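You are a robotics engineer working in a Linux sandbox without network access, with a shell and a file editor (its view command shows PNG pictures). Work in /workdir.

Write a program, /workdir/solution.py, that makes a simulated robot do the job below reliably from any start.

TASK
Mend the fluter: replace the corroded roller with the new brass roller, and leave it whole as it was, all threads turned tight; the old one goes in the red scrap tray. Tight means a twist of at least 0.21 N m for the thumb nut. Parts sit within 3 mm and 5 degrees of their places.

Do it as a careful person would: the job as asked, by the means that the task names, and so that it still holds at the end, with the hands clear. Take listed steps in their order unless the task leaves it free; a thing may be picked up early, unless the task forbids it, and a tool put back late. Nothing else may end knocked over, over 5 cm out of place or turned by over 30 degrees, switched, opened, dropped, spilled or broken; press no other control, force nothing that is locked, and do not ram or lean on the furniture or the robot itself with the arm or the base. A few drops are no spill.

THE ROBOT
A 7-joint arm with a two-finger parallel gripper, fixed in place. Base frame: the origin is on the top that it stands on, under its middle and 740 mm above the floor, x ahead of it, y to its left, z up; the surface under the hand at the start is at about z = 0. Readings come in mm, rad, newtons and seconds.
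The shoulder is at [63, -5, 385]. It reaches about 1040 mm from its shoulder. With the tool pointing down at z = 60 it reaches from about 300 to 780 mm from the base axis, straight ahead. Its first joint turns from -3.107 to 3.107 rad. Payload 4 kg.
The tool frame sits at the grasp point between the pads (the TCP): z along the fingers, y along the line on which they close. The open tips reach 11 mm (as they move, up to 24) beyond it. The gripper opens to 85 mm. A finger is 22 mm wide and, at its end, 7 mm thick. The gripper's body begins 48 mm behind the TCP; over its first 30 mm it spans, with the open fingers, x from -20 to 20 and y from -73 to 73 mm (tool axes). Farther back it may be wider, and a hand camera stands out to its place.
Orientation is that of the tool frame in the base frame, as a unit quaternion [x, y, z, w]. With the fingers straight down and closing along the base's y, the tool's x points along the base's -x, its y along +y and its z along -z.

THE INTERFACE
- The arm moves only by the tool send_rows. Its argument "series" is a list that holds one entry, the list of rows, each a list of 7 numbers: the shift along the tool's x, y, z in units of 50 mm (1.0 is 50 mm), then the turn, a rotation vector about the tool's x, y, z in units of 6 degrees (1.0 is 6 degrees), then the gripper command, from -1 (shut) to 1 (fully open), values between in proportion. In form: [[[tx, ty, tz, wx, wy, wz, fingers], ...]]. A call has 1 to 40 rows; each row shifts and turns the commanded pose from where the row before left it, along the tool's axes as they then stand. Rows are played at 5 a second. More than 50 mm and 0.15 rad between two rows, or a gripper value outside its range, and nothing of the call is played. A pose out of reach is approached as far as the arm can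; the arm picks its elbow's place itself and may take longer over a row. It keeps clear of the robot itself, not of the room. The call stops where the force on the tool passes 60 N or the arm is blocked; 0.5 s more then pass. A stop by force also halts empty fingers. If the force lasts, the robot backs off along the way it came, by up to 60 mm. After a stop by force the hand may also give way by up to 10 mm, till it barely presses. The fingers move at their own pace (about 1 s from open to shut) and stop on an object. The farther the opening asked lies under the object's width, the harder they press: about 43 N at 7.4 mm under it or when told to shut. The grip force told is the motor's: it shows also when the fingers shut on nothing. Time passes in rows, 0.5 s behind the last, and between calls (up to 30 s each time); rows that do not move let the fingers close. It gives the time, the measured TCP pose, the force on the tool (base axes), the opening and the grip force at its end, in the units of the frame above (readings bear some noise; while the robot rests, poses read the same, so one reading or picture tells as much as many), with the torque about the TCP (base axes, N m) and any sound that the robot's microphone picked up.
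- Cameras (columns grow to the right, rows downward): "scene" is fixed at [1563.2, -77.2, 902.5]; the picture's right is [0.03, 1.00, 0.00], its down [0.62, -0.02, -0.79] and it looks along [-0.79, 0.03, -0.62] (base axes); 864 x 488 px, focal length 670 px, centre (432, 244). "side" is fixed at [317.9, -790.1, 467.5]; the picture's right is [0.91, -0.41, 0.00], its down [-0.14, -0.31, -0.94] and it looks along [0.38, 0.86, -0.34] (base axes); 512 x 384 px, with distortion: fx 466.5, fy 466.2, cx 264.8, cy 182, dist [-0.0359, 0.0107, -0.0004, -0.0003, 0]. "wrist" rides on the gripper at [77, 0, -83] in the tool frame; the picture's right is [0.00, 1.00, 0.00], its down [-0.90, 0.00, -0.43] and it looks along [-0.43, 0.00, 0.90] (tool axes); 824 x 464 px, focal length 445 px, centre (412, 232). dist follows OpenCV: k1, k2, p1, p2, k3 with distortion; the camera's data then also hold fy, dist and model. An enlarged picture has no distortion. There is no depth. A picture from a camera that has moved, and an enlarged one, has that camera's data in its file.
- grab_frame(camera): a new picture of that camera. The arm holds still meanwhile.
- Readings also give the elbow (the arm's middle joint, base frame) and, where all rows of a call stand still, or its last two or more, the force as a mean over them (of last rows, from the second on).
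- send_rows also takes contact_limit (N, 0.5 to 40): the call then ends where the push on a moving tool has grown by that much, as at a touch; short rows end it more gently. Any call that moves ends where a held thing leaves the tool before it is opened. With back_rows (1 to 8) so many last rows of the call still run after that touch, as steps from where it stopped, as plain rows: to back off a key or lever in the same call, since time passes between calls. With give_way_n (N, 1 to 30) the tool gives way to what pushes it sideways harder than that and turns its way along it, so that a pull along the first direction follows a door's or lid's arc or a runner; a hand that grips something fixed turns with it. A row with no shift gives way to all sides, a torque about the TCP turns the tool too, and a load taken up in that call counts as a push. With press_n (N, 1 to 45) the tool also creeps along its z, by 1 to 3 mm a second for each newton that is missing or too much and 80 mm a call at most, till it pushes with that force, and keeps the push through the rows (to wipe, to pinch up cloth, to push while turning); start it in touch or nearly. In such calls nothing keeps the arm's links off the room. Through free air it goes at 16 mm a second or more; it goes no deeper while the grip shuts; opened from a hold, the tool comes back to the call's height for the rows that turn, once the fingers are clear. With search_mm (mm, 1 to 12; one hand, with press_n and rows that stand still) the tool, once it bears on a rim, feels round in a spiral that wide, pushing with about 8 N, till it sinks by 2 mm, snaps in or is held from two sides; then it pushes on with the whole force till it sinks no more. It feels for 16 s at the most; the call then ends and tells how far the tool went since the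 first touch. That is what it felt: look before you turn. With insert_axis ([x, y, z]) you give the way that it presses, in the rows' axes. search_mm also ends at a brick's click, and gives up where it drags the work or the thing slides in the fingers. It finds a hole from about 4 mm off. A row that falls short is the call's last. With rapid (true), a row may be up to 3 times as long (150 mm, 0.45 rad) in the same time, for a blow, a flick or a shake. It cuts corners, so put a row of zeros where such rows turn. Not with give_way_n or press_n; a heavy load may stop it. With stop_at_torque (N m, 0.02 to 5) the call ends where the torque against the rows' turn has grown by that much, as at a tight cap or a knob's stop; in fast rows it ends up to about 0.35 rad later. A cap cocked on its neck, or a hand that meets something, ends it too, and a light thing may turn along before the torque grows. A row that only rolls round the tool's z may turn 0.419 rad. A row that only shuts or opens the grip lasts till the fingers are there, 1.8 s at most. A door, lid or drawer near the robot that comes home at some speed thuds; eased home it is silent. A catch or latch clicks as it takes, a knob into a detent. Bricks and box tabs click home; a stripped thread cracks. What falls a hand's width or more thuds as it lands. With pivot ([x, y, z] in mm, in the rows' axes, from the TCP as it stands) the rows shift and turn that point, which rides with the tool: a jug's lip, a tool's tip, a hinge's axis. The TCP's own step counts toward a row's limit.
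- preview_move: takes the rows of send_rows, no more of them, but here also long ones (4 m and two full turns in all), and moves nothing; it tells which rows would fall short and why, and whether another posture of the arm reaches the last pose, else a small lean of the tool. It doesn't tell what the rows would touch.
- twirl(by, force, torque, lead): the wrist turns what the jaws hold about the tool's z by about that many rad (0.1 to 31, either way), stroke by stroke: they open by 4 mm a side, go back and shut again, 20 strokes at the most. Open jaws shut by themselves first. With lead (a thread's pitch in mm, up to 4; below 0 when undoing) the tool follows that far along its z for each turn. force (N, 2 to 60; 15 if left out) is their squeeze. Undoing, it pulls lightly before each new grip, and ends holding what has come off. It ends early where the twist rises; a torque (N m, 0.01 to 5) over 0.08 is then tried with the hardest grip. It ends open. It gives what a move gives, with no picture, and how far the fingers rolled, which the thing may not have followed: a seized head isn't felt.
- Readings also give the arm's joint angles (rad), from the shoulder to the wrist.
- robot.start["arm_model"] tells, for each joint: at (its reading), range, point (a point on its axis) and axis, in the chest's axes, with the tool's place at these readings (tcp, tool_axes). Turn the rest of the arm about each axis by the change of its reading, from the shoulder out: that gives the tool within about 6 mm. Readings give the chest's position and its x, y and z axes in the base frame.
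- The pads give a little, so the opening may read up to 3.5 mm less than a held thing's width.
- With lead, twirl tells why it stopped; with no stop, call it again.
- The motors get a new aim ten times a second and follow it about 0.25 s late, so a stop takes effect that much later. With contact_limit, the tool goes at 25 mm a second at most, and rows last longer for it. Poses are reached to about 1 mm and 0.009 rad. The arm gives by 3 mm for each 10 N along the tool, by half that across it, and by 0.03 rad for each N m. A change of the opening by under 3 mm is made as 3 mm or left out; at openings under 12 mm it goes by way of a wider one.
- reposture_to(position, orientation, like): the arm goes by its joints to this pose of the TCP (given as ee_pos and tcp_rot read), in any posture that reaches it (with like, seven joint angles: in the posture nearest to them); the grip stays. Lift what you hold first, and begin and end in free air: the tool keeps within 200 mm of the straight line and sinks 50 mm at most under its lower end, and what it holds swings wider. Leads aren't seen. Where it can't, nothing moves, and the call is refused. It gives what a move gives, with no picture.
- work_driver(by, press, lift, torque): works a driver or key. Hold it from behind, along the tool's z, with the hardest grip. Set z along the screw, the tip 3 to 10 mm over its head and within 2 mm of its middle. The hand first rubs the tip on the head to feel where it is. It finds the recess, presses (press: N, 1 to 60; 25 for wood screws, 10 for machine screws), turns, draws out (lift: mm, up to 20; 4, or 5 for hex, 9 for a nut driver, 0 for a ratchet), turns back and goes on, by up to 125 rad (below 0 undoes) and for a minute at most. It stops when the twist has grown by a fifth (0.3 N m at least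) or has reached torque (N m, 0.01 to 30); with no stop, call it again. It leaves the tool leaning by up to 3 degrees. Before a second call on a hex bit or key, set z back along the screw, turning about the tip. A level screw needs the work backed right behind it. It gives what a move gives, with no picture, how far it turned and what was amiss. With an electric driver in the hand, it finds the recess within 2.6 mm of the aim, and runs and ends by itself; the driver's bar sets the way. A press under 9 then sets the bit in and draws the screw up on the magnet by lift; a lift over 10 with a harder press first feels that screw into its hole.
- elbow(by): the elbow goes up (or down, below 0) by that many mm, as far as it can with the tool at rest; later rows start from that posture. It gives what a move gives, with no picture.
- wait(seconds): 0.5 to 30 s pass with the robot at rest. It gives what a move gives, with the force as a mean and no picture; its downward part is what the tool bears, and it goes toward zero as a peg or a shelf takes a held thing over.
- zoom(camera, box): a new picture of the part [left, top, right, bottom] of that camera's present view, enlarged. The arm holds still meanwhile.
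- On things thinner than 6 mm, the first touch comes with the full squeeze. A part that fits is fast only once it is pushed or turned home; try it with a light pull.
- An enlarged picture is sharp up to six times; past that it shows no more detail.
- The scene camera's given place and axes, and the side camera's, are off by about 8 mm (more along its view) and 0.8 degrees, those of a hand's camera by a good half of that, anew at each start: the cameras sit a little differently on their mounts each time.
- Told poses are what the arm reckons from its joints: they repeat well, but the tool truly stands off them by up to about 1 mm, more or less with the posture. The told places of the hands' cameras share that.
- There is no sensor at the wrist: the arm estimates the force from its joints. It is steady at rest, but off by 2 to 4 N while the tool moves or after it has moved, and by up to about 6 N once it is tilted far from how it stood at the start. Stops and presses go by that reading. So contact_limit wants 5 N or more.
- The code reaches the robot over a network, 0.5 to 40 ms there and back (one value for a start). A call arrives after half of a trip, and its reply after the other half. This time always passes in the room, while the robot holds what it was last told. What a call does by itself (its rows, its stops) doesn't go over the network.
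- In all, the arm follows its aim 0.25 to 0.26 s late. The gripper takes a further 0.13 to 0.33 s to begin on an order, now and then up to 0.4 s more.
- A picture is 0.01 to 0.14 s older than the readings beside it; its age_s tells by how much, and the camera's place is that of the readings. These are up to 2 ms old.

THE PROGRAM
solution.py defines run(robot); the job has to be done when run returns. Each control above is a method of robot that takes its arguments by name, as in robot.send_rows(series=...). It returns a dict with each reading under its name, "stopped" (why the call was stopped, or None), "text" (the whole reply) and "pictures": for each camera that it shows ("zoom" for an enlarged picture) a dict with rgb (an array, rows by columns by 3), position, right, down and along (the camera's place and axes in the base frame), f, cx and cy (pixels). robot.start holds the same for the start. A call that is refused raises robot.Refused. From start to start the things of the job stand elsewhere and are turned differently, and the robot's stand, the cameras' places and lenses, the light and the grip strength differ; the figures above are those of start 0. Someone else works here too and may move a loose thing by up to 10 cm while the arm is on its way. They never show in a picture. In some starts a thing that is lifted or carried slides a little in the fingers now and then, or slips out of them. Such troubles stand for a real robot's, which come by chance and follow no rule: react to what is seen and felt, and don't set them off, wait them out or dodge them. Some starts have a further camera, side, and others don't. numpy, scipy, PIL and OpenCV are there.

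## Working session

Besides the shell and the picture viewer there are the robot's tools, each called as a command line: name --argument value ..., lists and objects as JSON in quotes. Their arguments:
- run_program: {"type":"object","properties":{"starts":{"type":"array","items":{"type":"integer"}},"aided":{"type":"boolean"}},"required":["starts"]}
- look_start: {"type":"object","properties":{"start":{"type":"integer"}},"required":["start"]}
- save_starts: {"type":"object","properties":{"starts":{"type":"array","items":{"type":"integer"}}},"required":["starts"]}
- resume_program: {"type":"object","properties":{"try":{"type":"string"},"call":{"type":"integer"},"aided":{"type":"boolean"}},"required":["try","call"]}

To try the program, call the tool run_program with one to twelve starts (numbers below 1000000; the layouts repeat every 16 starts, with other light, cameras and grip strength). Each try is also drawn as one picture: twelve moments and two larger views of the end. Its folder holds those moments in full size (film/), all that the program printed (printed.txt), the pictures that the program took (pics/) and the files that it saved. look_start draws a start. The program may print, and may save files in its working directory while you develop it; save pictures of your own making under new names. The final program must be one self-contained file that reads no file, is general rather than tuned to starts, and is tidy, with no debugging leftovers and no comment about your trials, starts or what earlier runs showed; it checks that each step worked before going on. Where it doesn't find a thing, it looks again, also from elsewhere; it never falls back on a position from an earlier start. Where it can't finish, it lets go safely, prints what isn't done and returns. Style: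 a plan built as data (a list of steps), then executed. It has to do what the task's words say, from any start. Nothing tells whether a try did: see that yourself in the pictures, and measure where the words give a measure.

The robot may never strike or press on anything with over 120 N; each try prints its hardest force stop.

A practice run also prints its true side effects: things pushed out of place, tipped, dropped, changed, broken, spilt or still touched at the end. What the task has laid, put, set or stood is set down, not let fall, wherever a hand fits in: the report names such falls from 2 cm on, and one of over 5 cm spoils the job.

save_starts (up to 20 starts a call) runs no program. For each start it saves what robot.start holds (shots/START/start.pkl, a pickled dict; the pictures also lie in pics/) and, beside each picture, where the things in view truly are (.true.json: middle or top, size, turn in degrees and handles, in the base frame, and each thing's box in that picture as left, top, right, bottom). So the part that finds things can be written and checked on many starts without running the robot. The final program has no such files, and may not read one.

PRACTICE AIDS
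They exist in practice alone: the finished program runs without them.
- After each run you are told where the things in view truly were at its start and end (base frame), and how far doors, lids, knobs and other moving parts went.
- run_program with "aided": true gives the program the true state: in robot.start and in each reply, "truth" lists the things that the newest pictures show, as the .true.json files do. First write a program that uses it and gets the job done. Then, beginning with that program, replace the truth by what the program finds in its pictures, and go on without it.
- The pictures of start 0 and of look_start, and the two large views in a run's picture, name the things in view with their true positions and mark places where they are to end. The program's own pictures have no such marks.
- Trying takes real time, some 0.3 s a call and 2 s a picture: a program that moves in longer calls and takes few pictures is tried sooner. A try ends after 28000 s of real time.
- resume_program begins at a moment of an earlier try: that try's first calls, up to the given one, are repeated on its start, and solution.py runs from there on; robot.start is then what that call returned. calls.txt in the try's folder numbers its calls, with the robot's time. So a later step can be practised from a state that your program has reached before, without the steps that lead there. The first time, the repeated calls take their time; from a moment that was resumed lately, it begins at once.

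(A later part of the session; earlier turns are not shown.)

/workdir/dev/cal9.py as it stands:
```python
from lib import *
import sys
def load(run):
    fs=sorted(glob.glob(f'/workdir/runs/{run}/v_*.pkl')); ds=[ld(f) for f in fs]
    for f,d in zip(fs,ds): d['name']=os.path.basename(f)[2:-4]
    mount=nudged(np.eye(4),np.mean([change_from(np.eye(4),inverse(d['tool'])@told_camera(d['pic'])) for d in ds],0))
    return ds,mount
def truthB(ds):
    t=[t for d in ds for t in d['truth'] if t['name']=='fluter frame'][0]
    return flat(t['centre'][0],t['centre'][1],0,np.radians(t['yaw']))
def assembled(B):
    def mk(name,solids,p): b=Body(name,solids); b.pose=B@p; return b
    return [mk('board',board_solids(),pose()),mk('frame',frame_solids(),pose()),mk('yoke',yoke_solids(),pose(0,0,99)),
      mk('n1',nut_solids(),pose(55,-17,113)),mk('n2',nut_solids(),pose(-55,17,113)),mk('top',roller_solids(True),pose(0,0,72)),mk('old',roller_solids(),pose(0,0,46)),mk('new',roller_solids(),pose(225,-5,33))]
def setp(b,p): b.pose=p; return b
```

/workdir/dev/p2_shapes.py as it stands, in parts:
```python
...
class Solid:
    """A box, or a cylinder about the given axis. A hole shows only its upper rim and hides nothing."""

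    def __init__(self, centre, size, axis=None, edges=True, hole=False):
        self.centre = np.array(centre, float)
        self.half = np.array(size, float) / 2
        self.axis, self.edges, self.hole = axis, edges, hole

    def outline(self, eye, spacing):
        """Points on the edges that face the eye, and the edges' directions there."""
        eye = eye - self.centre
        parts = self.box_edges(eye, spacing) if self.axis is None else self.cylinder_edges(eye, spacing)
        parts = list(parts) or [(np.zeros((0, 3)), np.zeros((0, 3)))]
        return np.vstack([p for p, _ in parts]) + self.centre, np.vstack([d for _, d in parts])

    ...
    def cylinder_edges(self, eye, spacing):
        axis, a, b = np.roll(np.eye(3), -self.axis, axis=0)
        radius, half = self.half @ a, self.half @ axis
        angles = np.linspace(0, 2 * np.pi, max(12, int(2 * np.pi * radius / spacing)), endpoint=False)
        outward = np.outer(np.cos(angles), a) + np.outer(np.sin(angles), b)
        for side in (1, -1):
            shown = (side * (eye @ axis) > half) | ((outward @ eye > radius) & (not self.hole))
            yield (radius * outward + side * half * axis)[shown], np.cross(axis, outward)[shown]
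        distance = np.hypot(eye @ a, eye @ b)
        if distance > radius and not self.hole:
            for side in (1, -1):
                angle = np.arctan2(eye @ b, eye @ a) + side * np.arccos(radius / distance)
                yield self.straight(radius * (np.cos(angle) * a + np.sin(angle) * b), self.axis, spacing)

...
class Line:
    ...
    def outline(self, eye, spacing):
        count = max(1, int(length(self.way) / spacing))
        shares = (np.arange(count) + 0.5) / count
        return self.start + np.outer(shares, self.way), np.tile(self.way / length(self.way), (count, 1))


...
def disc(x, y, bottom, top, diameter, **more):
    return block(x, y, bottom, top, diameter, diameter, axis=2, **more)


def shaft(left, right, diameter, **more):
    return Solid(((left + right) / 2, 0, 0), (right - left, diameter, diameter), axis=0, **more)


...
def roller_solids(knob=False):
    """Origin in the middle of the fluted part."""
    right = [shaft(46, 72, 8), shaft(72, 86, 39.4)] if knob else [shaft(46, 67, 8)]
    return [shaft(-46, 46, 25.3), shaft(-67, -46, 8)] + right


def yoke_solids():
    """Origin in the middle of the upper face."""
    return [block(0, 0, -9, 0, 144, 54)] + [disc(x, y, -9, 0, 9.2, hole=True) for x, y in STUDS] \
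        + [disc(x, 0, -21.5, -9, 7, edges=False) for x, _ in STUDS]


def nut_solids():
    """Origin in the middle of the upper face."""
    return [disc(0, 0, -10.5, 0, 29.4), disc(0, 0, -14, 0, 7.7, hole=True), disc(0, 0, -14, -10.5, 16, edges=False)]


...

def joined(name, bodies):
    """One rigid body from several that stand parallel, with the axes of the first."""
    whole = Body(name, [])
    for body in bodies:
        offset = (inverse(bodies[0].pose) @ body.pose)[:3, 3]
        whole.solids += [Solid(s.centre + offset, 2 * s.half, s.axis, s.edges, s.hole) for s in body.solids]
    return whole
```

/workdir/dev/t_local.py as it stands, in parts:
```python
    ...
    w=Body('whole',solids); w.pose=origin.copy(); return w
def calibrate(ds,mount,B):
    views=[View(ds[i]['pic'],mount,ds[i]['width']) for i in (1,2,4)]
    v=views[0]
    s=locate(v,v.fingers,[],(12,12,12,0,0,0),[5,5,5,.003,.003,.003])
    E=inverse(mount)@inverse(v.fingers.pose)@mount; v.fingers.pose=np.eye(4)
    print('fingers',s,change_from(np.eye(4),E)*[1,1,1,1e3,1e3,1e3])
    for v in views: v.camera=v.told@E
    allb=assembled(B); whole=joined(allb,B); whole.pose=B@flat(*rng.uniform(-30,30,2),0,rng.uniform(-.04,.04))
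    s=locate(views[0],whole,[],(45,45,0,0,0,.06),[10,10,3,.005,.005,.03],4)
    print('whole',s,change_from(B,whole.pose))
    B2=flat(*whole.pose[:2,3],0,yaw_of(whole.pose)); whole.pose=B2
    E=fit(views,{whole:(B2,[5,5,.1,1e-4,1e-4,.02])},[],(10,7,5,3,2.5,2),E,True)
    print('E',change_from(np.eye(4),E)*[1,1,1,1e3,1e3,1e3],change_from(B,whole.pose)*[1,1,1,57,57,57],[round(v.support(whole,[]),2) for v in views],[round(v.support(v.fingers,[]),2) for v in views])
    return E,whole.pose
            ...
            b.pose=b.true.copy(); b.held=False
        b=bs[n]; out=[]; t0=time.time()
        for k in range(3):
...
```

```bash
cd /workdir/dev; python3 - <<'E'
s=open('p2_shapes.py').read()
s=s.replace('''    """A box, or a cylinder about the given axis. A hole shows only its upper rim and hides nothing."""

    def __init__(self, centre, size, axis=None, edges=True, hole=False):''','''    """A box, or a cylinder about the given axis, whose ribs may stand out in its outline.

    A hole shows only its upper rim and hides nothing.
    """

    def __init__(self, centre, size, axis=None, edges=True, hole=False, ribs=0.0):''')
s=s.replace("self.axis, self.edges, self.hole = axis, edges, hole","self.axis, self.edges, self.hole, self.ribs = axis, edges, hole, ribs")
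s=s.replace("        distance = np.hypot(eye @ a, eye @ b)\n","        distance, radius = np.hypot(eye @ a, eye @ b), radius + self.ribs\n")
s=s.replace('''    right = [shaft(46, 72, 8), shaft(72, 86, 39.4)] if knob else [shaft(46, 67, 8)]
    return [shaft(-46, 46, 25.3), shaft(-67, -46, 8)] + right''','''    right = [shaft(45.2, 72.7, 8), shaft(72.7, 86, 39.4, ribs=0.2)] if knob else [shaft(45.2, 67, 8)]
    return [shaft(-45.2, 45.2, 25.6, ribs=1.05), shaft(-67, -45.2, 8)] + right''')
s=s.replace("disc(0, 0, -10.5, 0, 29.4), disc(0, 0, -14, 0, 7.7, hole=True), disc(0, 0, -14, -10.5, 16, edges=False)","disc(0, 0, -9, 0, 29.2, ribs=0.3), disc(0, 0, -14, 0, 8.4, hole=True), disc(0, 0, -14, -9, 16, edges=False)")
s=s.replace("disc(x, y, -9, 0, 9.2, hole=True)","disc(x, y, -9, 0, 10.2, hole=True)")
s=s.replace('''        whole.solids += [Solid(s.centre + offset, 2 * s.half, s.axis, s.edges, s.hole) for s in body.solids]
''','''        for solid in copy.deepcopy(body.solids):
            solid.centre += offset
            whole.solids.append(solid)
''')
open('p2_shapes.py','w').write(s)
s=open('t_local.py').read()
a=s.index('def joined'); b=s.index('def calibrate')
s=s[:a]+s[b:]; s=s.replace("joined(allb,B)","joined('w',allb)")
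s=s.replace("        b=bs[n]; out=[]","        if held: continue\n        b=bs[n]; out=[]")
open('t_local.py','w').write(s)
E
python3 t_hand.py 009_start0 009_start10 009_start11 | cut -c1-125 > /tmp/a.txt & python3 t_local.py 009_start0 009_start10 009_start11 | cut -c1-90,124- > /tmp/b.txt; wait; cat /tmp/a.txt /tmp/b.txt | grep -v "^fingers\|^whole"
```

```text
E [-4.89  0.75  2.29 -3.09  4.2   4.91] [ 0.4   0.26  0.02  0.    0.   -0.11] [0.93, 0.89, 0.89] [0.97, 0.98, 1.0]
07_nut_held        0.99 [ 0.5 -0.  -0.1 -0.   0. ]    0.99 [ 0.6 -0.   0.1 -1.5 -0. ]    0.99 [ 0.3 -0.  -0.3 -1.  -0. ]    0
08_nut_park        1.00 [ 0.5 -0.  -0.1  0.  -0. ]    1.00 [-0.5 -0.  -1.4  1.3  0. ]    1.00 [ 0.8 -0.   0.3 -0.1  0. ]    1
11_nut_held        0.96 [ 0.2 -0.   0.   0.   0. ]    0.97 [-0.9 -0.  -1.5 -0.6  0. ]    0.98 [ 0.  -0.1 -0.3  2.   0. ]    0
12_nut_park        0.98 [ 0.2 -0.   0.   0.  -0. ]    0.98 [ 0.6  0.   0.6 -0.8 -0. ]    0.98 [ 0.8 -0.   0.8 -0.5  0. ]    0
15_grip_green      0.80 [ 0.3 -0.   0.2 -0.  -0. ]    0.87 [ 0.4  0.2  1.1 -0.3  0.1]    0.87 [ 0.4  0.2  1.  -0.2  0.1]    0
16_held_green      0.97 [ 0.4 -0.   0.2 -0.1 -0. ]    0.98 [ 0.4  0.   0.5 -0.1 -0. ]    0.98 [ 0.6  0.   0.9  0.4 -0. ]    0
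17_over_green      0.98 [ 0.4 -0.   0.2 -0.1 -0. ]    0.98 [ 0.4 -0.   0.4 -0.2 -0. ]    0.98 [ 0.4 -0.   0.4 -0.1 -0. ]    0
20_grip_top        0.94 [ 0.3 -0.1  0.   0.   0. ]    0.95 [ 0.9  0.  -0.6 -1.7  0. ]    0.95 [ 0.7 -0.  -0.5 -1.2  0. ]    0
21_held_top        0.95 [ 0.3 -0.   0.  -0.   0. ]    0.93 [-0.4 -0.1 -0.4  1.9  0. ]    0.95 [ 0.5 -0.  -0.7 -0.6  0. ]    0
22_over_top        0.90 [ 0.3 -0.1  0.  -0.   0. ]    0.88 [-0.3 -0.   0.4  1.9 -0. ]    0.89 [ 0.3 -0.1 -1.  -0.3  0. ]    0
25_grip_corroded   0.83 [-0.1 -0.1  0.1 -0.  -0. ]    0.81 [ 1.   0.   1.3 -1.9  0. ]    0.82 [ 0.7  0.2  3.1  0.4 -0. ]    0
26_held_corroded   0.82 [-0.  -0.1  0.1 -0.  -0. ]    0.90 [ 0.5 -0.1  3.1  2.6 -0. ]    0.89 [ 0.5 -0.1  2.9  2.9 -0. ]    0
28_over_corroded   0.88 [-0.1 -0.1  0.1 -0.  -0. ]    0.89 [ 0.3 -0.1  2.   2.3 -0. ]    0.89 [ 0.1 -0.   1.2  0.5 -0.1]    0
31_grip_new        0.89 [-0.1 -0.1  0.1 -0.  -0. ]    0.92 [ 0.2 -0.   1.5  0.1 -0. ]    0.92 [ 0.2 -0.   1.7  0.5 -0. ]    0
32_held_new        0.90 [-0.1 -0.1  0.1 -0.1 -0. ]    0.92 [ 0.3 -0.1  2.   0.9 -0. ]    0.92 [ 0.7 -0.1  3.5  0.6  0. ]    0
33_over_new        0.94 [-0.1 -0.1  0.1 -0.  -0. ]    0.98 [ 0.5 -0.   2.5  1.1 -0. ]    0.99 [ 0.2 -0.   1.3 -0.1 -0. ]    0
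36_grip_top        0.41 [ 0.1 -0.2  0.  -0.  -0. ]    0.83 [ 1.   0.1 -1.5 -9.7 -0. ]    0.83 [  1.2   0.   -1.6 -10.1   0. ]
37_held_top        0.44 [ 0.2  0.   0.  -0.  -0. ]    0.90 [ 0.8  0.  -1.8 -9.6 -0. ]    0.89 [  1.4   0.   -2.1 -10.4   0. ]
38_over_top        0.49 [ 0.2 -0.1  0.  -0.  -0. ]    0.88 [  1.1   0.   -2.  -10.1  -0. ] 0.88 [  1.4   0.1  -1.5 -10.4   0.
41_grip_green      0.99 [ 0.1 -0.1  0.2 -0.1 -0.1]    0.99 [ 0.2 -0.1  1.1  0.6 -0. ]    0.99 [ 0.2 -0.1  1.1  0.6 -0. ]    0
42_held_green      0.99 [ 0.  -0.1  0.2 -0.1 -0.1]    1.00 [ 0.1 -0.1  0.6 -0.2 -0.1]    1.00 [ 0.1 -0.1  0.8  0.1 -0.1]    1
43_over_green      0.99 [ 0.1 -0.1  0.2 -0.1 -0.1]    0.99 [ 0.2 -0.1  0.4 -0.2 -0.1]    0.99 [ 0.3 -0.1  0.6 -0.1 -0.1]    0
46_over_nut        0.95 [ 0.6  0.3 -0.1 -0.   0. ]    0.96 [-0.1  0.1 -1.4 -1.3 -0. ]    0.96 [-0.5  0.1 -1.9 -0.2 -0. ]    0
52_over_nut        0.29 [-0.1  0.   0.  -0.   0. ]    0.30 [ -6.   -0.   -4.2 -11.    0. ] 0.31 [-1.9 -0.1  2.2 10.8  0. ]   
E [-0.54  0.03 -7.5   1.78  1.75 -1.24] [ 0.14 -0.49 -0.   -0.   -0.   -0.03] [0.91, 0.9, 0.89] [0.98, 0.97, 0.95]
07_nut_held        0.95 [ 0.4  0.  -0.1 -0.   0. ]    0.96 [-1.3 -0.  -2.4  2.2 -0. ]    0.95 [ 0.7  0.   0.3 -1.3  0. ]    0
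08_nut_park        0.97 [ 0.3  0.  -0.  -0.   0. ]    0.99 [-1.   0.  -1.8  1.7 -0. ]    0.99 [-2.2 -0.  -3.3  3.6 -0. ]    0
11_nut_held        0.87 [ 0.2  0.  -0.  -0.  -0. ]    0.88 [-0.3 -0.  -0.9  1.3 -0. ]    0.89 [-1.2 -0.  -2.1  2.9 -0. ]    0
12_nut_park        0.97 [ 0.2  0.  -0.  -0.   0. ]    0.98 [-0.8 -0.  -1.4  1.4 -0. ]    0.98 [-0.3 -0.  -0.8  1.7 -0. ]    0
15_grip_green      0.66 [-0.  -0.   0.1 -0.1 -0.1]    0.83 [ 0.9  0.4  1.7 -0.9  0.1]    0.83 [ 0.9  0.3  1.4 -1.   0.1]    0
16_held_green      0.93 [ 0.7  0.   0.1 -0.  -0. ]    0.94 [ 0.8  0.   0.8  0.4 -0. ]    0.92 [ 0.9  0.   0.8  0.4 -0. ]    0
17_over_green      0.89 [ 0.7  0.   0.2 -0.1 -0. ]    0.97 [ 0.8 -0.   0.9  0.6 -0. ]    0.98 [ 0.9  0.   0.7  0.3 -0. ]    0
20_grip_top        0.92 [-0.2  0.   0.   0.  -0. ]    0.94 [-0.   0.   0.   0.4 -0. ]    0.93 [-0.3  0.   0.6 -0.  -0. ]    0
21_held_top        0.86 [-0.   0.1  0.   0.  -0. ]    0.87 [-0.4  0.1  1.9 -0.8 -0. ]    0.89 [-1.2  0.1  4.  -0.4 -0. ]    0
22_over_top        0.83 [ 0.  0.  0.  0. -0.]         0.83 [ 0.4  0.  -0.5 -0.4 -0. ]    0.83 [-0.1  0.1  0.4 -0.  -0. ]    0
25_grip_corroded   0.79 [-0. -0.  0. -0. -0.]         0.84 [ 0.2 -0.   1.1  0.4 -0. ]    0.83 [ 0.6  0.   4.9  3.1 -0. ]    0
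26_held_corroded   0.92 [ 0.1  0.   0.  -0.   0. ]    0.94 [0.6 0.  1.7 0.1 0. ]         0.93 [ 0.4  0.   0.8 -0.5  0. ]    0
28_over_corroded   0.87 [-0. -0.  0. -0.  0.]         0.93 [ 0.2 -0.   1.   0.5  0. ]    0.93 [ 0.2 -0.   0.9  0.4  0. ]    0
31_grip_new        0.92 [ 0.2  0.1 -0.   0.   0. ]    0.93 [ 0.3  0.1 -0.3 -0.1  0. ]    0.92 [0.3 0.1 0.1 0.4 0. ]         0
32_held_new        0.94 [ 0.3  0.1 -0.   0.   0. ]    0.98 [0.4 0.1 0.8 0.6 0. ]         0.96 [ 0.2  0.1 -0.2  0.2  0. ]    0
33_over_new        0.93 [0.4 0.1 0.  0.  0. ]         0.96 [ 0.9  0.1  1.  -0.2  0. ]    0.95 [0.5 0.1 0.8 0.4 0. ]         0
36_grip_top        0.62 [-0.2 -0.1 -0.  -0.   0. ]    0.86 [-0.  -0.1 -1.4 -8.6  0.1]    0.86 [ 0.5 -0.1 -2.5 -9.5  0.1]    0
37_held_top        0.74 [-0.1  0.1 -0.  -0.  -0. ]    0.94 [  0.1  -0.1  -0.6 -10.5   0. ] 0.95 [ 0.2 -0.1 -1.2 -9.9  0.1]   
38_over_top        0.72 [-0.2  0.   0.  -0.   0. ]    0.99 [ 0.4 -0.1 -2.2 -9.9  0.1]    1.00 [ -0.2  -0.2   0.  -10.3   0. ]
41_grip_green      0.94 [ 0.8  0.   0.1 -0.  -0. ]    0.97 [ 1.   0.   0.7  0.6 -0. ]    0.97 [ 1.   0.   0.6  0.5 -0. ]    0
E [ -2.87  -1.86   4.13  -1.38 -12.01   8.23] [-0.22 -0.13  0.05  0.    0.    0.02] [0.92, 0.88, 0.76] [0.9, 0.99, 0.98]
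07_nut_held        0.95 [-0.3  0.   0.1  0.   0. ]    0.98 [ 0.   0.   0.6  1.3 -0. ]    0.97 [-0.3  0.   0.2  1.8 -0. ]    0
08_nut_park        0.96 [-0.4 -0.   0.1  0.  -0. ]    0.99 [ 0.2  0.   1.  -0.3  0. ]    0.99 [ 0.4  0.   1.1 -0.2  0. ]    0
11_nut_held        0.96 [ 0.1 -0.  -0.   0.   0. ]    0.96 [-0.8 -0.  -1.2  1.  -0. ]    0.97 [ 0.1 -0.   0.1 -0.9  0. ]    0
12_nut_park        1.00 [ 0.2 -0.  -0.   0.   0. ]    1.00 [-1.4 -0.1 -2.1  3.  -0. ]    1.00 [ 0.2 -0.  -0.  -0.3 -0. ]    1
15_grip_green      0.89 [ 0.3 -0.2  0.2 -0.1 -0. ]    0.95 [0.4 0.1 1.6 0.1 0. ]         0.96 [ 0.3  0.1  1.5 -0.   0. ]    0
16_held_green      0.97 [ 0.3 -0.1  0.3 -0.2 -0. ]    0.98 [ 0.4  0.   1.  -0.  -0. ]    0.97 [ 0.5  0.   1.2  0.4 -0. ]    0
17_over_green      0.96 [ 0.3 -0.   0.3 -0.1  0. ]    0.97 [ 0.4 -0.   1.  -0.  -0. ]    0.97 [ 0.4 -0.   1.1  0.  -0. ]    0
20_grip_top        0.88 [-0.  0.  0. -0.  0.]         0.91 [-1.  -0.  -0.2  2.9 -0. ]    0.91 [-1.1 -0.  -0.2  2.9 -0. ]    0
21_held_top        0.94 [ 0.  0. -0. -0.  0.]         0.94 [ 0.2  0.  -0.5 -0.6  0. ]    0.93 [ 0.4  0.  -0.7 -1.2  0. ]    0
22_over_top        0.89 [ 0.1 -0.  -0.  -0.   0. ]    0.90 [ 0.3 -0.1 -0.7 -0.8  0. ]    0.90 [-0.  -0.1 -1.2 -0.1  0. ]    0
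25_grip_corroded   0.78 [-0.  -0.1  0.   0.   0. ]    0.85 [ 0.8 -0.1  4.1  1.8 -0. ]    0.84 [ 0.8 -0.1  4.3  1.9 -0. ]    0
26_held_corroded   0.83 [ 0.  -0.   0.1 -0.   0. ]    0.91 [ 0.6  0.1  3.   2.3 -0. ]    0.91 [ 0.4  0.   2.5  2.5 -0. ]    0
E [-4.89  0.75  2.29 -3.09  4.2   4.91] [ 0.4   0.26  0.02  0.    0.   -0.11] [0.93, 0.89,
06_nut_on          0.97 [0.3 0.7 0.  0.  2.4]         0.99 [0.3 0.6 0.  0.  0.3]         1 F 0.94 [ 0.7  0.7 -0. ] 0.20s
09_nut_parked      0.99 [1.  0.9 0.  0.  0.2]         0.98 [ 1.   0.9  0.   0.  -2.7]    0  0.11s
10_nut_on          0.94 [0.5 0.8 0.  0.  2.8]         0.92 [0.5 0.7 0.  0.  0.9]         0 F 0.89 [ 1.5  0.3 -0.8] 0.27s
13_nut_parked      0.99 [ 0.2 -0.5  0.   0.   2.5]    1.00 [ 0.2 -0.5  0.   0.  -1. ]    0  0.13s
14_pre_green       0.94 [ 0.5  0.3  0.2  0.  -0. ]    0.93 [ 0.5  0.2  0.2  0.  -0. ]    0 F 0.93 [0.5 0.2 0. ] 0.29s
18_after_green     0.99 [ 0.3  0.3  0.3  0.  -0.1]    0.99 [ 0.2  0.3  0.3  0.  -0.1]    0  0.21s
19_pre_top         0.92 [ 0.2  0.2 -0.   0.  -0. ]    0.93 [ 0.2  0.2 -0.   0.  -0. ]    0 F 0.92 [ 0.1  0.3 -0.1] 0.25s
23_after_top       0.59 [11.7  0.5 -0.  -0.  -0.2]    0.53 [10.3  0.5 -0.   0.   0.7]    0  0.16s
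24_pre_corroded    0.90 [ 0.5  0.6 -0.  -0.   0. ]    0.90 [ 0.5  0.6 -0.  -0.   0. ]    0 F 0.95 [ 0.6  0.2 -0.1] 0.20s
27_tray            0.69 [ 4.7 -0.4 -0.   0.   0.5]    0.69 [ 4.4  0.1 -0.   0.  -0. ]    0  0.17s
29_after_corroded  0.96 [ 1.1  0.6 -0.1 -0.  -0. ]    0.96 [ 1.1  0.6 -0.1 -0.   0. ]    0  0.12s
30_pre_new         0.97 [ 0.6  0.4 -0.1 -0.   0. ]    0.97 [ 0.6  0.4 -0.1 -0.  -0. ]    0  0.12s
34_after_new       0.88 [ 0.1  0.5  0.   0.  -0. ]    0.89 [ 0.1  0.5  0.   0.  -0. ]    0 F 0.94 [ 0.4  0.4 -0.1] 0.19s
35_pre_top         0.59 [ 8.2  0.5 -0.  -0.  -0.1]    0.61 [ 8.2  0.6  0.   0.  -0.5]    0  0.17s
39_after_top       0.90 [-0.1  0.5 -0.   0.  -0. ]    0.90 [-0.1  0.5 -0.   0.  -0. ]    0 F 0.93 [ 0.7  0.4 -0. ] 0.22s
40_pre_green       0.92 [ 0.5  0.2  0.2  0.  -0.1]    0.92 [ 0.5  0.2  0.2  0.  -0.1]    0  0.14s
44_after_green     0.81 [-0.2  0.1  0.2  0.  -0.2]    0.83 [-0.4  0.1  0.2  0.  -0.2]    0 F 0.90 [-0.   0.  -0.1] 0.22s
45_pre_nut         0.98 [ 0.9  0.6  0.   0.  -2.1]    0.98 [ 0.9  0.6  0.   0.  -1.9]    0  0.09s
50_nut_done        0.97 [-0.   0.1  0.   0.   0.1]    0.97 [0.  0.1 0.  0.  2.8]         0 F 0.95 [ 0.1  0.1 -0. ] 0.15s
51_pre_nut         0.99 [ 0.2 -0.4  0.   0.  -1.7]    0.99 [ 0.2 -0.4  0.   0.   2.6]    0  0.10s
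56_nut_done        0.99 [ 0.6  0.6  0.   0.  -2.5]    1.00 [ 0.6  0.6  0.   0.  -0.6]    1 F 0.94 [ 0.5 -0.2 -0.4] 0.12s
E [-0.54  0.03 -7.5   1.78  1.75 -1.25] [ 0.14 -0.49 -0.   -0.   -0.   -0.03] [0.91, 0.9, 
06_nut_on          0.95 [-0.1  0.1  0.  -0.  -1.9]    0.93 [-0.1  0.1  0.   0.   1.2]    0 F 0.80 [ 1.   0.  -0.1] 0.13s
09_nut_parked      0.91 [ 0.  -0.2 -0.   0.   2.8]    0.91 [ 0.  -0.2 -0.   0.   1.7]    0  0.08s
10_nut_on          0.95 [ 0.1  0.1  0.  -0.  -2.5]    0.93 [ 0.1  0.1  0.  -0.  -1. ]    0 F 0.90 [ 1.7 -0.1 -0.1] 0.16s
13_nut_parked      0.93 [-0.4 -0.1 -0.   0.   1.7]    0.94 [-0.4 -0.1 -0.   0.  -1.6]    0  0.09s
14_pre_green       0.79 [ 0.3 -0.4  0.1 -0.   0. ]    0.82 [ 0.2 -0.4  0.2 -0.   0. ]    0 F 0.85 [-0.1 -0.6  0. ] 0.27s
18_after_green     0.96 [-0.   0.6  0.2 -0.   0. ]    0.96 [-0.1  0.6  0.2 -0.   0. ]    0  0.18s
19_pre_top         0.91 [-0.2  0.7  0.   0.  -0.1]    0.91 [-0.3  0.7  0.   0.  -0.1]    0 F 0.88 [-0. -0. -0.] 0.24s
23_after_top       0.56 [10.2  0.7  0.  -0.  -0.2]    0.58 [10.1  0.7  0.  -0.  -0.5]    0  0.19s
24_pre_corroded    0.79 [ 0.2  0.3  0.  -0.  -0. ]    0.78 [ 0.2  0.3  0.  -0.  -0. ]    0 F 0.90 [-0.  -0.1 -0. ] 0.22s
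27_tray            0.77 [-3.1 -0.2 -0.  -0.  -0.2]    0.77 [-3.1 -0.2 -0.  -0.  -0.2]    0  0.20s
29_after_corroded  0.89 [ 0.5 -0.2 -0.   0.  -0.1]    0.89 [ 0.5 -0.2 -0.   0.  -0.1]    0  0.14s
30_pre_new         0.93 [ 0.2  0.4 -0.1  0.  -0. ]    0.93 [ 0.3  0.4 -0.  -0.   0.2]    0  0.13s
34_after_new       0.85 [ 0.   0.9  0.  -0.  -0.1]    0.85 [-0.   0.9  0.  -0.  -0.1]    0 F 0.88 [-0.2  0.2 -0.1] 0.21s
35_pre_top         0.57 [11.6  0.8 -0.   0.  -0.4]    0.54 [ 8.   0.6  0.  -0.   0.8]    0  0.18s
39_after_top       0.93 [ 0.4 -0.1 -0.   0.   0. ]    0.93 [ 0.4 -0.1 -0.   0.   0. ]    0 F 0.88 [ 0.1 -0.3  0. ] 0.23s
40_pre_green       0.95 [ 0.1  0.6  0.2 -0.   0. ]    0.95 [ 0.1  0.6  0.2 -0.   0. ]    0  0.14s
E [ -2.87  -1.86   4.13  -1.38 -12.02   8.23] [-0.21 -0.13  0.05  0.    0.    0.02] [0.92,
06_nut_on          0.94 [ 0.   0.5  0.   0.  -1.8]    0.95 [-0.   0.5  0.   0.  -0.4]    0 F 0.91 [0.3 0.4 0.2] 0.14s
09_nut_parked      0.99 [-0.  -0.1  0.   0.   1.9]    0.99 [-0.  -0.1  0.   0.   2.6]    0  0.08s
10_nut_on          0.90 [ 0.1 -0.   0.   0.   1.6]    0.91 [ 0.  -0.1  0.   0.  -0.8]    0 F 1.00 [ 1.4 -0.2 -0.1] 0.13s
13_nut_parked      0.97 [ 0.2 -0.3  0.   0.  -2.2]    0.99 [ 0.4 -0.3  0.   0.   0.7]    0  0.08s
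14_pre_green       0.86 [0.4 0.  0.2 0.  0. ]         0.86 [0.4 0.  0.2 0.  0. ]         0 F 0.86 [ 0.3 -0.1  0. ] 0.18s
18_after_green     0.82 [1.1 0.6 0.2 0.  0.1]         0.83 [1.1 0.5 0.2 0.  0. ]         0  0.13s
19_pre_top         0.89 [ 0.4  0.7 -0.  -0.   0. ]    0.89 [ 0.4  0.7 -0.  -0.   0. ]    0 F 0.89 [0.  0.1 0. ] 0.19s
23_after_top       0.55 [-3.6 -0.2 -0.  -0.   0.3]    0.55 [-4.1  0.1 -0.  -0.  -0.3]    0  0.13s
24_pre_corroded    0.76 [0.1 0.3 0.1 0.  0.1]         0.77 [0.1 0.3 0.  0.  0. ]         0 F 0.89 [ 0.4 -0.  -0. ] 0.18s
```

```bash
cd /workdir/dev && wc -l p*.py && cat p0_head.py p1_arm.py p2_shapes.py
```

```text
   63 p0_head.py
  139 p1_arm.py
  198 p2_shapes.py
  280 p3_fit.py
  680 total
"""Mend the fluter: swap its corroded roller for the new brass one and put it together again."""

import copy

import cv2
import numpy as np
from scipy.spatial.transform import Rotation

# ----------------------------------------------------------------------------------------------
# Poses (4 x 4 matrices, mm and rad)
# ----------------------------------------------------------------------------------------------


def pose(x=0.0, y=0.0, z=0.0, turn=(0.0, 0.0, 0.0)):
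    matrix = np.eye(4)
    matrix[:3, :3] = Rotation.from_rotvec(turn).as_matrix()
    matrix[:3, 3] = x, y, z
    return matrix


def flat(x, y, z, yaw=0.0):
    return pose(x, y, z, (0.0, 0.0, yaw))


def inverse(matrix):
    return np.linalg.inv(matrix)


def carry(matrix, points):
    return np.asarray(points, float) @ matrix[:3, :3].T + matrix[:3, 3]


def turn_of(matrix):
    return Rotation.from_matrix(matrix[:3, :3]).as_rotvec()


def yaw_of(matrix):
    return np.arctan2(matrix[1, 0], matrix[0, 0])


def raised(matrix, by):
    return pose(z=by) @ matrix


def wrap(angle):
    return (angle + np.pi) % (2 * np.pi) - np.pi


def length(vectors):
    return np.linalg.norm(vectors, axis=-1)


FINGERS_DOWN = pose(turn=(np.pi, 0.0, 0.0))


def hand_at(x, y, z, yaw):
    """The tool pointing down, with its camera standing out in the direction yaw."""
    return flat(x, y, z, yaw) @ FINGERS_DOWN


class Trouble(Exception):
    """A step did not have the effect that it should have had."""


# ----------------------------------------------------------------------------------------------
# The arm
# ----------------------------------------------------------------------------------------------

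FULL_OPENING = 85.0
ROWS_PER_CALL = 40


def tip_reach(opening):
    """How far the finger tips stand beyond the TCP."""
    return np.interp(opening, [0, 26, 30, 44, 54, 70, 85], [23.8, 23.6, 23.3, 21.6, 19.8, 15.8, 10.6])


class Arm:
    """Moves the tool to absolute poses. Rows are relative, so the commanded pose is tracked here."""

    def __init__(self, robot):
        self.robot = robot
        self.reading = robot.start
        self.opening = min(self.width, FULL_OPENING)
        self.aim = self.pose
        self.doubt = 0.3

    @property
    def pose(self):
        matrix = np.eye(4)
        matrix[:3, :3] = Rotation.from_quat(self.reading["tcp_rot"]).as_matrix()
        matrix[:3, 3] = self.reading["ee_pos"]
        return matrix

    @property
    def width(self):
        return self.reading["width"]

    @property
    def force(self):
        return np.array(self.reading.get("mean force") or self.reading["ft_force"], float)

    def adopt(self, reading):
        """Takes over a reading after which the commanded pose is not known."""
        self.reading = reading
        self.aim = self.pose
        self.doubt = 1.0

    def wrist_turn(self, matrix=None):
        """The tool's yaw from the arm's own plane, which is about the angle of the last joint."""
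        if matrix is not None:
            return wrap(yaw_of(matrix) - np.arctan2(matrix[1, 3], matrix[0, 3] - 60.0))
        joint = self.reading["joint angles"][6]
        return joint + wrap(self.wrist_turn(self.aim) - joint)

    def row(self, start, end):
        step = inverse(start) @ end
        fingers = np.clip(2 * self.opening / FULL_OPENING - 1, -1, 1)
        return [float(v) for v in (*step[:3, 3] / 50, *np.degrees(turn_of(step)) / 6, fingers)]

    def play(self, poses, free=True, **options):
        """Goes through the poses. Returns whether it got to the last one without being stopped."""
        for first in range(0, len(poses), ROWS_PER_CALL):
            path = [self.aim] + poses[first:first + ROWS_PER_CALL]
            rows = [self.row(a, b) for a, b in zip(path, path[1:])]
            self.reading = self.robot.send_rows(series=[rows], **options)
            got = self.pose
            miss = got[:3, 3] - path[-1][:3, 3]
            twist = turn_of(got @ inverse(path[-1]))
            if self.reading["stopped"] or "out of reach" in self.reading["text"] \
                    or length(miss) > 6 or length(twist) > 0.05:
                self.stopped_on(path)
                return False
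            self.aim = path[-1].copy()
            if free:
                gain = self.doubt / (self.doubt + (0.15 if "contact_limit" in options else 0.6))
                self.aim[:3, 3] += gain * miss
                self.aim[:3, :3] = Rotation.from_rotvec(0.7 * gain * twist).as_matrix() @ self.aim[:3, :3]
                self.doubt = (1 - gain) * self.doubt + 0.01
        return True

    def stopped_on(self, path):
        """After a touch the commanded pose lies on the rows' line; after other stops it is unknown."""
        got = self.pose
        way = path[-1][:3, 3] - path[0][:3, 3]
        straight = length(way) > 0.5 and length(turn_of(inverse(path[0]) @ path[-1])) < 0.02
        if straight and "on the row's line" in (self.reading["stopped"] or ""):
            way /= length(way)
            self.aim = path[0].copy()
            self.aim[:3, 3] += way * (way @ (got[:3, 3] - path[0][:3, 3]))
        else:
            self.adopt(self.reading)

    def line(self, goal, step=45.0, turn_step=0.14, yaw_by=None):
        """Poses along the straight line to the goal; the wrist turns the way that its joint allows."""
        start = self.aim
        if yaw_by is None:
            bearing = [np.arctan2(m[1, 3], m[0, 3] - 60.0) for m in (start, goal)]
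            yaw_by = self.wrist_turn(goal) - self.wrist_turn() + wrap(bearing[1] - bearing[0])
            if abs(wrap(yaw_by)) < 0.3:
                yaw_by = wrap(yaw_by)
        lean = turn_of(inverse(flat(0, 0, 0, yaw_by) @ start) @ goal)
        way = goal[:3, 3] - start[:3, 3]
        count = int(max(1, np.ceil(length(way) / step), np.ceil((abs(yaw_by) + length(lean)) / turn_step)))
        poses = []
        for share in np.arange(1, count + 1) / count:
            between = flat(0, 0, 0, share * yaw_by) @ start @ pose(turn=share * lean)
            between[:3, 3] = start[:3, 3] + share * way
            poses.append(between)
        return poses

    def move(self, goal, step=45.0, free=True):
        if not self.play(self.line(goal, step), free):
            raise Trouble("the arm did not get where it was sent (%s)" % (self.reading["stopped"] or "out of reach"))

    def feel(self, goal, step=1.5, limit=7.0, free=False):
        """Goes slowly to the goal. Returns whether it touched something on the way."""
        return not self.play(self.line(goal, step), free, contact_limit=limit)

    def travel(self, goal, height):
        """Up to the height, across, and down to the goal."""
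        height = max(height, goal[2, 3])
        if self.aim[2, 3] < height - 1:
            self.move(raised(self.aim, height - self.aim[2, 3]), 25.0)
        self.move(raised(goal, height - goal[2, 3]))
        if goal[2, 3] < height - 1:
            self.move(goal, 25.0)

    def grip(self, opening):
        self.opening = opening
        self.play([self.aim] * 2, free=False)

    def rest(self):
        self.play([self.aim] * 3, free=False)

    def roll(self, by, sink=0.0, pace=0.4, **options):
        """Turns the tool about its own axis, clockwise seen from above."""
        count = int(np.ceil(abs(by) / pace))
        start = self.aim
        return self.play([start @ pose(z=sink * k / count, turn=(0, 0, by * k / count))
                          for k in range(1, count + 1)], free=False, **options)


# ----------------------------------------------------------------------------------------------
# Shapes of the things. Board axes: x along the fluter toward its knob, z up from the table top.
# ----------------------------------------------------------------------------------------------


class Solid:
    """A box, or a cylinder about the given axis, whose ribs may stand out in its outline.

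    A hole shows only its upper rim and hides nothing.
    """

    def __init__(self, centre, size, axis=None, edges=True, hole=False, ribs=0.0):
        self.centre = np.array(centre, float)
        self.half = np.array(size, float) / 2
        self.axis, self.edges, self.hole, self.ribs = axis, edges, hole, ribs

    def outline(self, eye, spacing):
        """Points on the edges that face the eye, and the edges' directions there."""
        eye = eye - self.centre
        parts = self.box_edges(eye, spacing) if self.axis is None else self.cylinder_edges(eye, spacing)
        parts = list(parts) or [(np.zeros((0, 3)), np.zeros((0, 3)))]
        return np.vstack([p for p, _ in parts]) + self.centre, np.vstack([d for _, d in parts])

    def straight(self, through, axis, spacing):
        count = max(1, int(2 * self.half[axis] / spacing))
        direction = np.eye(3)[axis]
        along = (np.arange(count) + 1.0) / (count + 1) * 2 - 1
        return through + np.outer(along * self.half[axis], direction), np.tile(direction, (count, 1))

    def box_edges(self, eye, spacing):
        for axis in range(3):
            a, b = (axis + 1) % 3, (axis + 2) % 3
            for side_a, side_b in ((1, 1), (1, -1), (-1, 1), (-1, -1)):
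                if side_a * eye[a] > self.half[a] or side_b * eye[b] > self.half[b]:
                    through = np.zeros(3)
                    through[a], through[b] = side_a * self.half[a], side_b * self.half[b]
                    yield self.straight(through, axis, spacing)

    def cylinder_edges(self, eye, spacing):
        axis, a, b = np.roll(np.eye(3), -self.axis, axis=0)
        radius, half = self.half @ a, self.half @ axis
        angles = np.linspace(0, 2 * np.pi, max(12, int(2 * np.pi * radius / spacing)), endpoint=False)
        outward = np.outer(np.cos(angles), a) + np.outer(np.sin(angles), b)
        for side in (1, -1):
            shown = (side * (eye @ axis) > half) | ((outward @ eye > radius) & (not self.hole))
            yield (radius * outward + side * half * axis)[shown], np.cross(axis, outward)[shown]
        distance, radius = np.hypot(eye @ a, eye @ b), radius + self.ribs
        if distance > radius and not self.hole:
            for side in (1, -1):
                angle = np.arctan2(eye @ b, eye @ a) + side * np.arccos(radius / distance)
                yield self.straight(radius * (np.cos(angle) * a + np.sin(angle) * b), self.axis, spacing)

    def crosses(self, starts, ends, margin):
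        """Which of the segments pass through the solid, grown by the margin."""
        starts, ways = np.broadcast_to(starts - self.centre, ends.shape), ends - starts + 1e-9
        half = np.maximum(self.half + margin, 0.01)
        near, far = (-half - starts) / ways, (half - starts) / ways
        enter, leave = np.minimum(near, far).max(axis=1), np.maximum(near, far).min(axis=1)
        if self.axis is not None:
            across = [k for k in range(3) if k != self.axis]
            s, w = starts[:, across], ways[:, across]
            a, b, c = (w * w).sum(1), (s * w).sum(1), (s * s).sum(1) - half[across[0]] ** 2
            root = np.sqrt(np.maximum(b * b - a * c, 0))
            enter, leave = np.maximum(enter, (-b - root) / a), np.minimum(leave, (-b + root) / a)
        return np.maximum(enter, 0) < np.minimum(leave, 1)


class Line:
    """A single straight edge that hides nothing."""

    edges = hole = True

    def __init__(self, start, end):
        self.start, self.way = np.array(start, float), np.subtract(end, start, dtype=float)

    def outline(self, eye, spacing):
        count = max(1, int(length(self.way) / spacing))
        shares = (np.arange(count) + 0.5) / count
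        return self.start + np.outer(shares, self.way), np.tile(self.way / length(self.way), (count, 1))


def block(x, y, bottom, top, size_x, size_y, **more):
    return Solid((x, y, (bottom + top) / 2), (size_x, size_y, top - bottom), **more)


def disc(x, y, bottom, top, diameter, **more):
    return block(x, y, bottom, top, diameter, diameter, axis=2, **more)


def shaft(left, right, diameter, **more):
    return Solid(((left + right) / 2, 0, 0), (right - left, diameter, diameter), axis=0, **more)


class Body:
    """A rigid thing. Its pose is in the base frame, or in the tool's frame while it is held."""

    def __init__(self, name, solids, held=False):
        self.name, self.solids, self.held = name, solids, held
        self.pose = np.eye(4)

    def outline(self, eye, spacing):
        parts = [s.outline(eye, spacing) for s in self.solids if s.edges]
        return np.vstack([p for p, _ in parts]), np.vstack([d for _, d in parts])

    def crosses(self, starts, ends, margin):
        hit = np.zeros(len(ends), bool)
        for solid in self.solids:
            if not solid.hole:
                hit |= solid.crosses(starts, ends, margin)
        return hit


MAT = 9.0
STUDS = ((55.0, -17.0), (-55.0, 17.0))
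STUD_TOP = 111.0
CRADLES = {"new": (225.0, -5.0), "left": (-235.0, 95.0), "right": (225.0, 95.0)}
BARS = (-235.0, -5.0)


def board_solids():
    solids = [block(0, -15, 0, MAT, 720, 310)]
    for side in (1, -1):
        solids += [block(side * 83, y, MAT, 16, 24, 8) for y in (55, -55)]
        solids += [block(side * 100, 0, MAT, 16, 8, 24), block(BARS[0] + side * 30, BARS[1], MAT, 25.5, 10, 70)]
        for x, y in CRADLES.values():
            solids.append(block(x + side * 56, y, MAT, 29, 10, 24))
            solids += [block(x + side * 56, y + prong, 29, 39.5, 10, 7) for prong in (8.5, -8.5)]
    return solids


def stud_solids(x=0.0, y=0.0):
    return [disc(x, y, 90, STUD_TOP - 1.2, 8), disc(x, y, STUD_TOP - 1.2, STUD_TOP, 6)]


def frame_solids():
    solids = [block(0, 0, MAT, 21, 190, 100)]
    for x, y in STUDS:
        solids += [block(x, 0, 21, 42, 16, 56, edges=False)] + stud_solids(x, y)
        solids += [block(x, cheek, 21, 90, 16, 23.2) for cheek in (16.3, -16.3)]
    return solids


def roller_solids(knob=False):
    """Origin in the middle of the fluted part."""
    right = [shaft(45.2, 72.7, 8), shaft(72.7, 86, 39.4, ribs=0.2)] if knob else [shaft(45.2, 67, 8)]
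    return [shaft(-45.2, 45.2, 25.6, ribs=1.05), shaft(-67, -45.2, 8)] + right


def yoke_solids():
    """Origin in the middle of the upper face."""
    return [block(0, 0, -9, 0, 144, 54)] + [disc(x, y, -9, 0, 10.2, hole=True) for x, y in STUDS] \
        + [disc(x, 0, -21.5, -9, 7, edges=False) for x, _ in STUDS]


def nut_solids():
    """Origin in the middle of the upper face."""
    return [disc(0, 0, -9, 0, 29.2, ribs=0.3), disc(0, 0, -14, 0, 8.4, hole=True), disc(0, 0, -14, -9, 16, edges=False)]


def tray_solids():
    """Origin under the middle of the floor; the round corners are left out."""
    return [block(0, side * 41, 0, 26, 168, 3) for side in (1, -1)] \
        + [block(side * 88.5, 0, 0, 26, 3, 73) for side in (1, -1)] + [block(0, 0, 0, 4, 176, 81, edges=False)]


def hand_solids(opening):
    """The edges of the pads, and rough hulls of fingers, gripper and camera, in the tool's axes."""
    tip, solids = tip_reach(opening), []
    for side in (1, -1):
        inner, outer = side * (opening / 2 + 0.35), side * (opening / 2 + 7.2)
        solids += [Line((-11, inner, tip - 36), (-11, inner, tip - 6)), Line((-5, inner, tip), (5, inner, tip)),
                   Line((9.7, inner + side, tip - 1.3), (9.7, outer - side, tip - 1.3)),
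                   Line((11, outer, tip - 36), (11, outer, tip - 5)),
                   Line((11, inner + 2 * side, tip - 37.5), (11, outer - side, tip - 37.5)),
                   block(0, side * (opening / 2 + 3.5), tip - 38, tip + 0.5, 23, 8.5, edges=False),
                   block(0, side * (opening / 2 + 11), tip - 60, tip - 8, 18, 9, edges=False),
                   block(0, side * (opening / 4 + 35), tip - 75, tip - 38, 40, 50 - opening / 4, edges=False)]
    return solids + [block(0, 0, -120, -46, 44, 146, edges=False)]


def hand_undersides(opening):
    """Points on the faces of the hand that lead as it comes down, in the tool's axes."""
    hulls = [s for s in hand_solids(opening) if not s.edges]
    hulls += [block(77, 0, -110, -62, 54, 50), block(0, 0, -150, -76, 90, 90)]
    across = np.array([(x, y, 1) for x in np.linspace(-1, 1, 4) for y in np.linspace(-1, 1, 3)])
    return np.vstack([s.centre + across * s.half for s in hulls])


def joined(name, bodies):
    """One rigid body from several that stand parallel, with the axes of the first."""
    whole = Body(name, [])
    for body in bodies:
        offset = (inverse(bodies[0].pose) @ body.pose)[:3, 3]
        for solid in copy.deepcopy(body.solids):
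            solid.centre += offset
            whole.solids.append(solid)
    return whole
```

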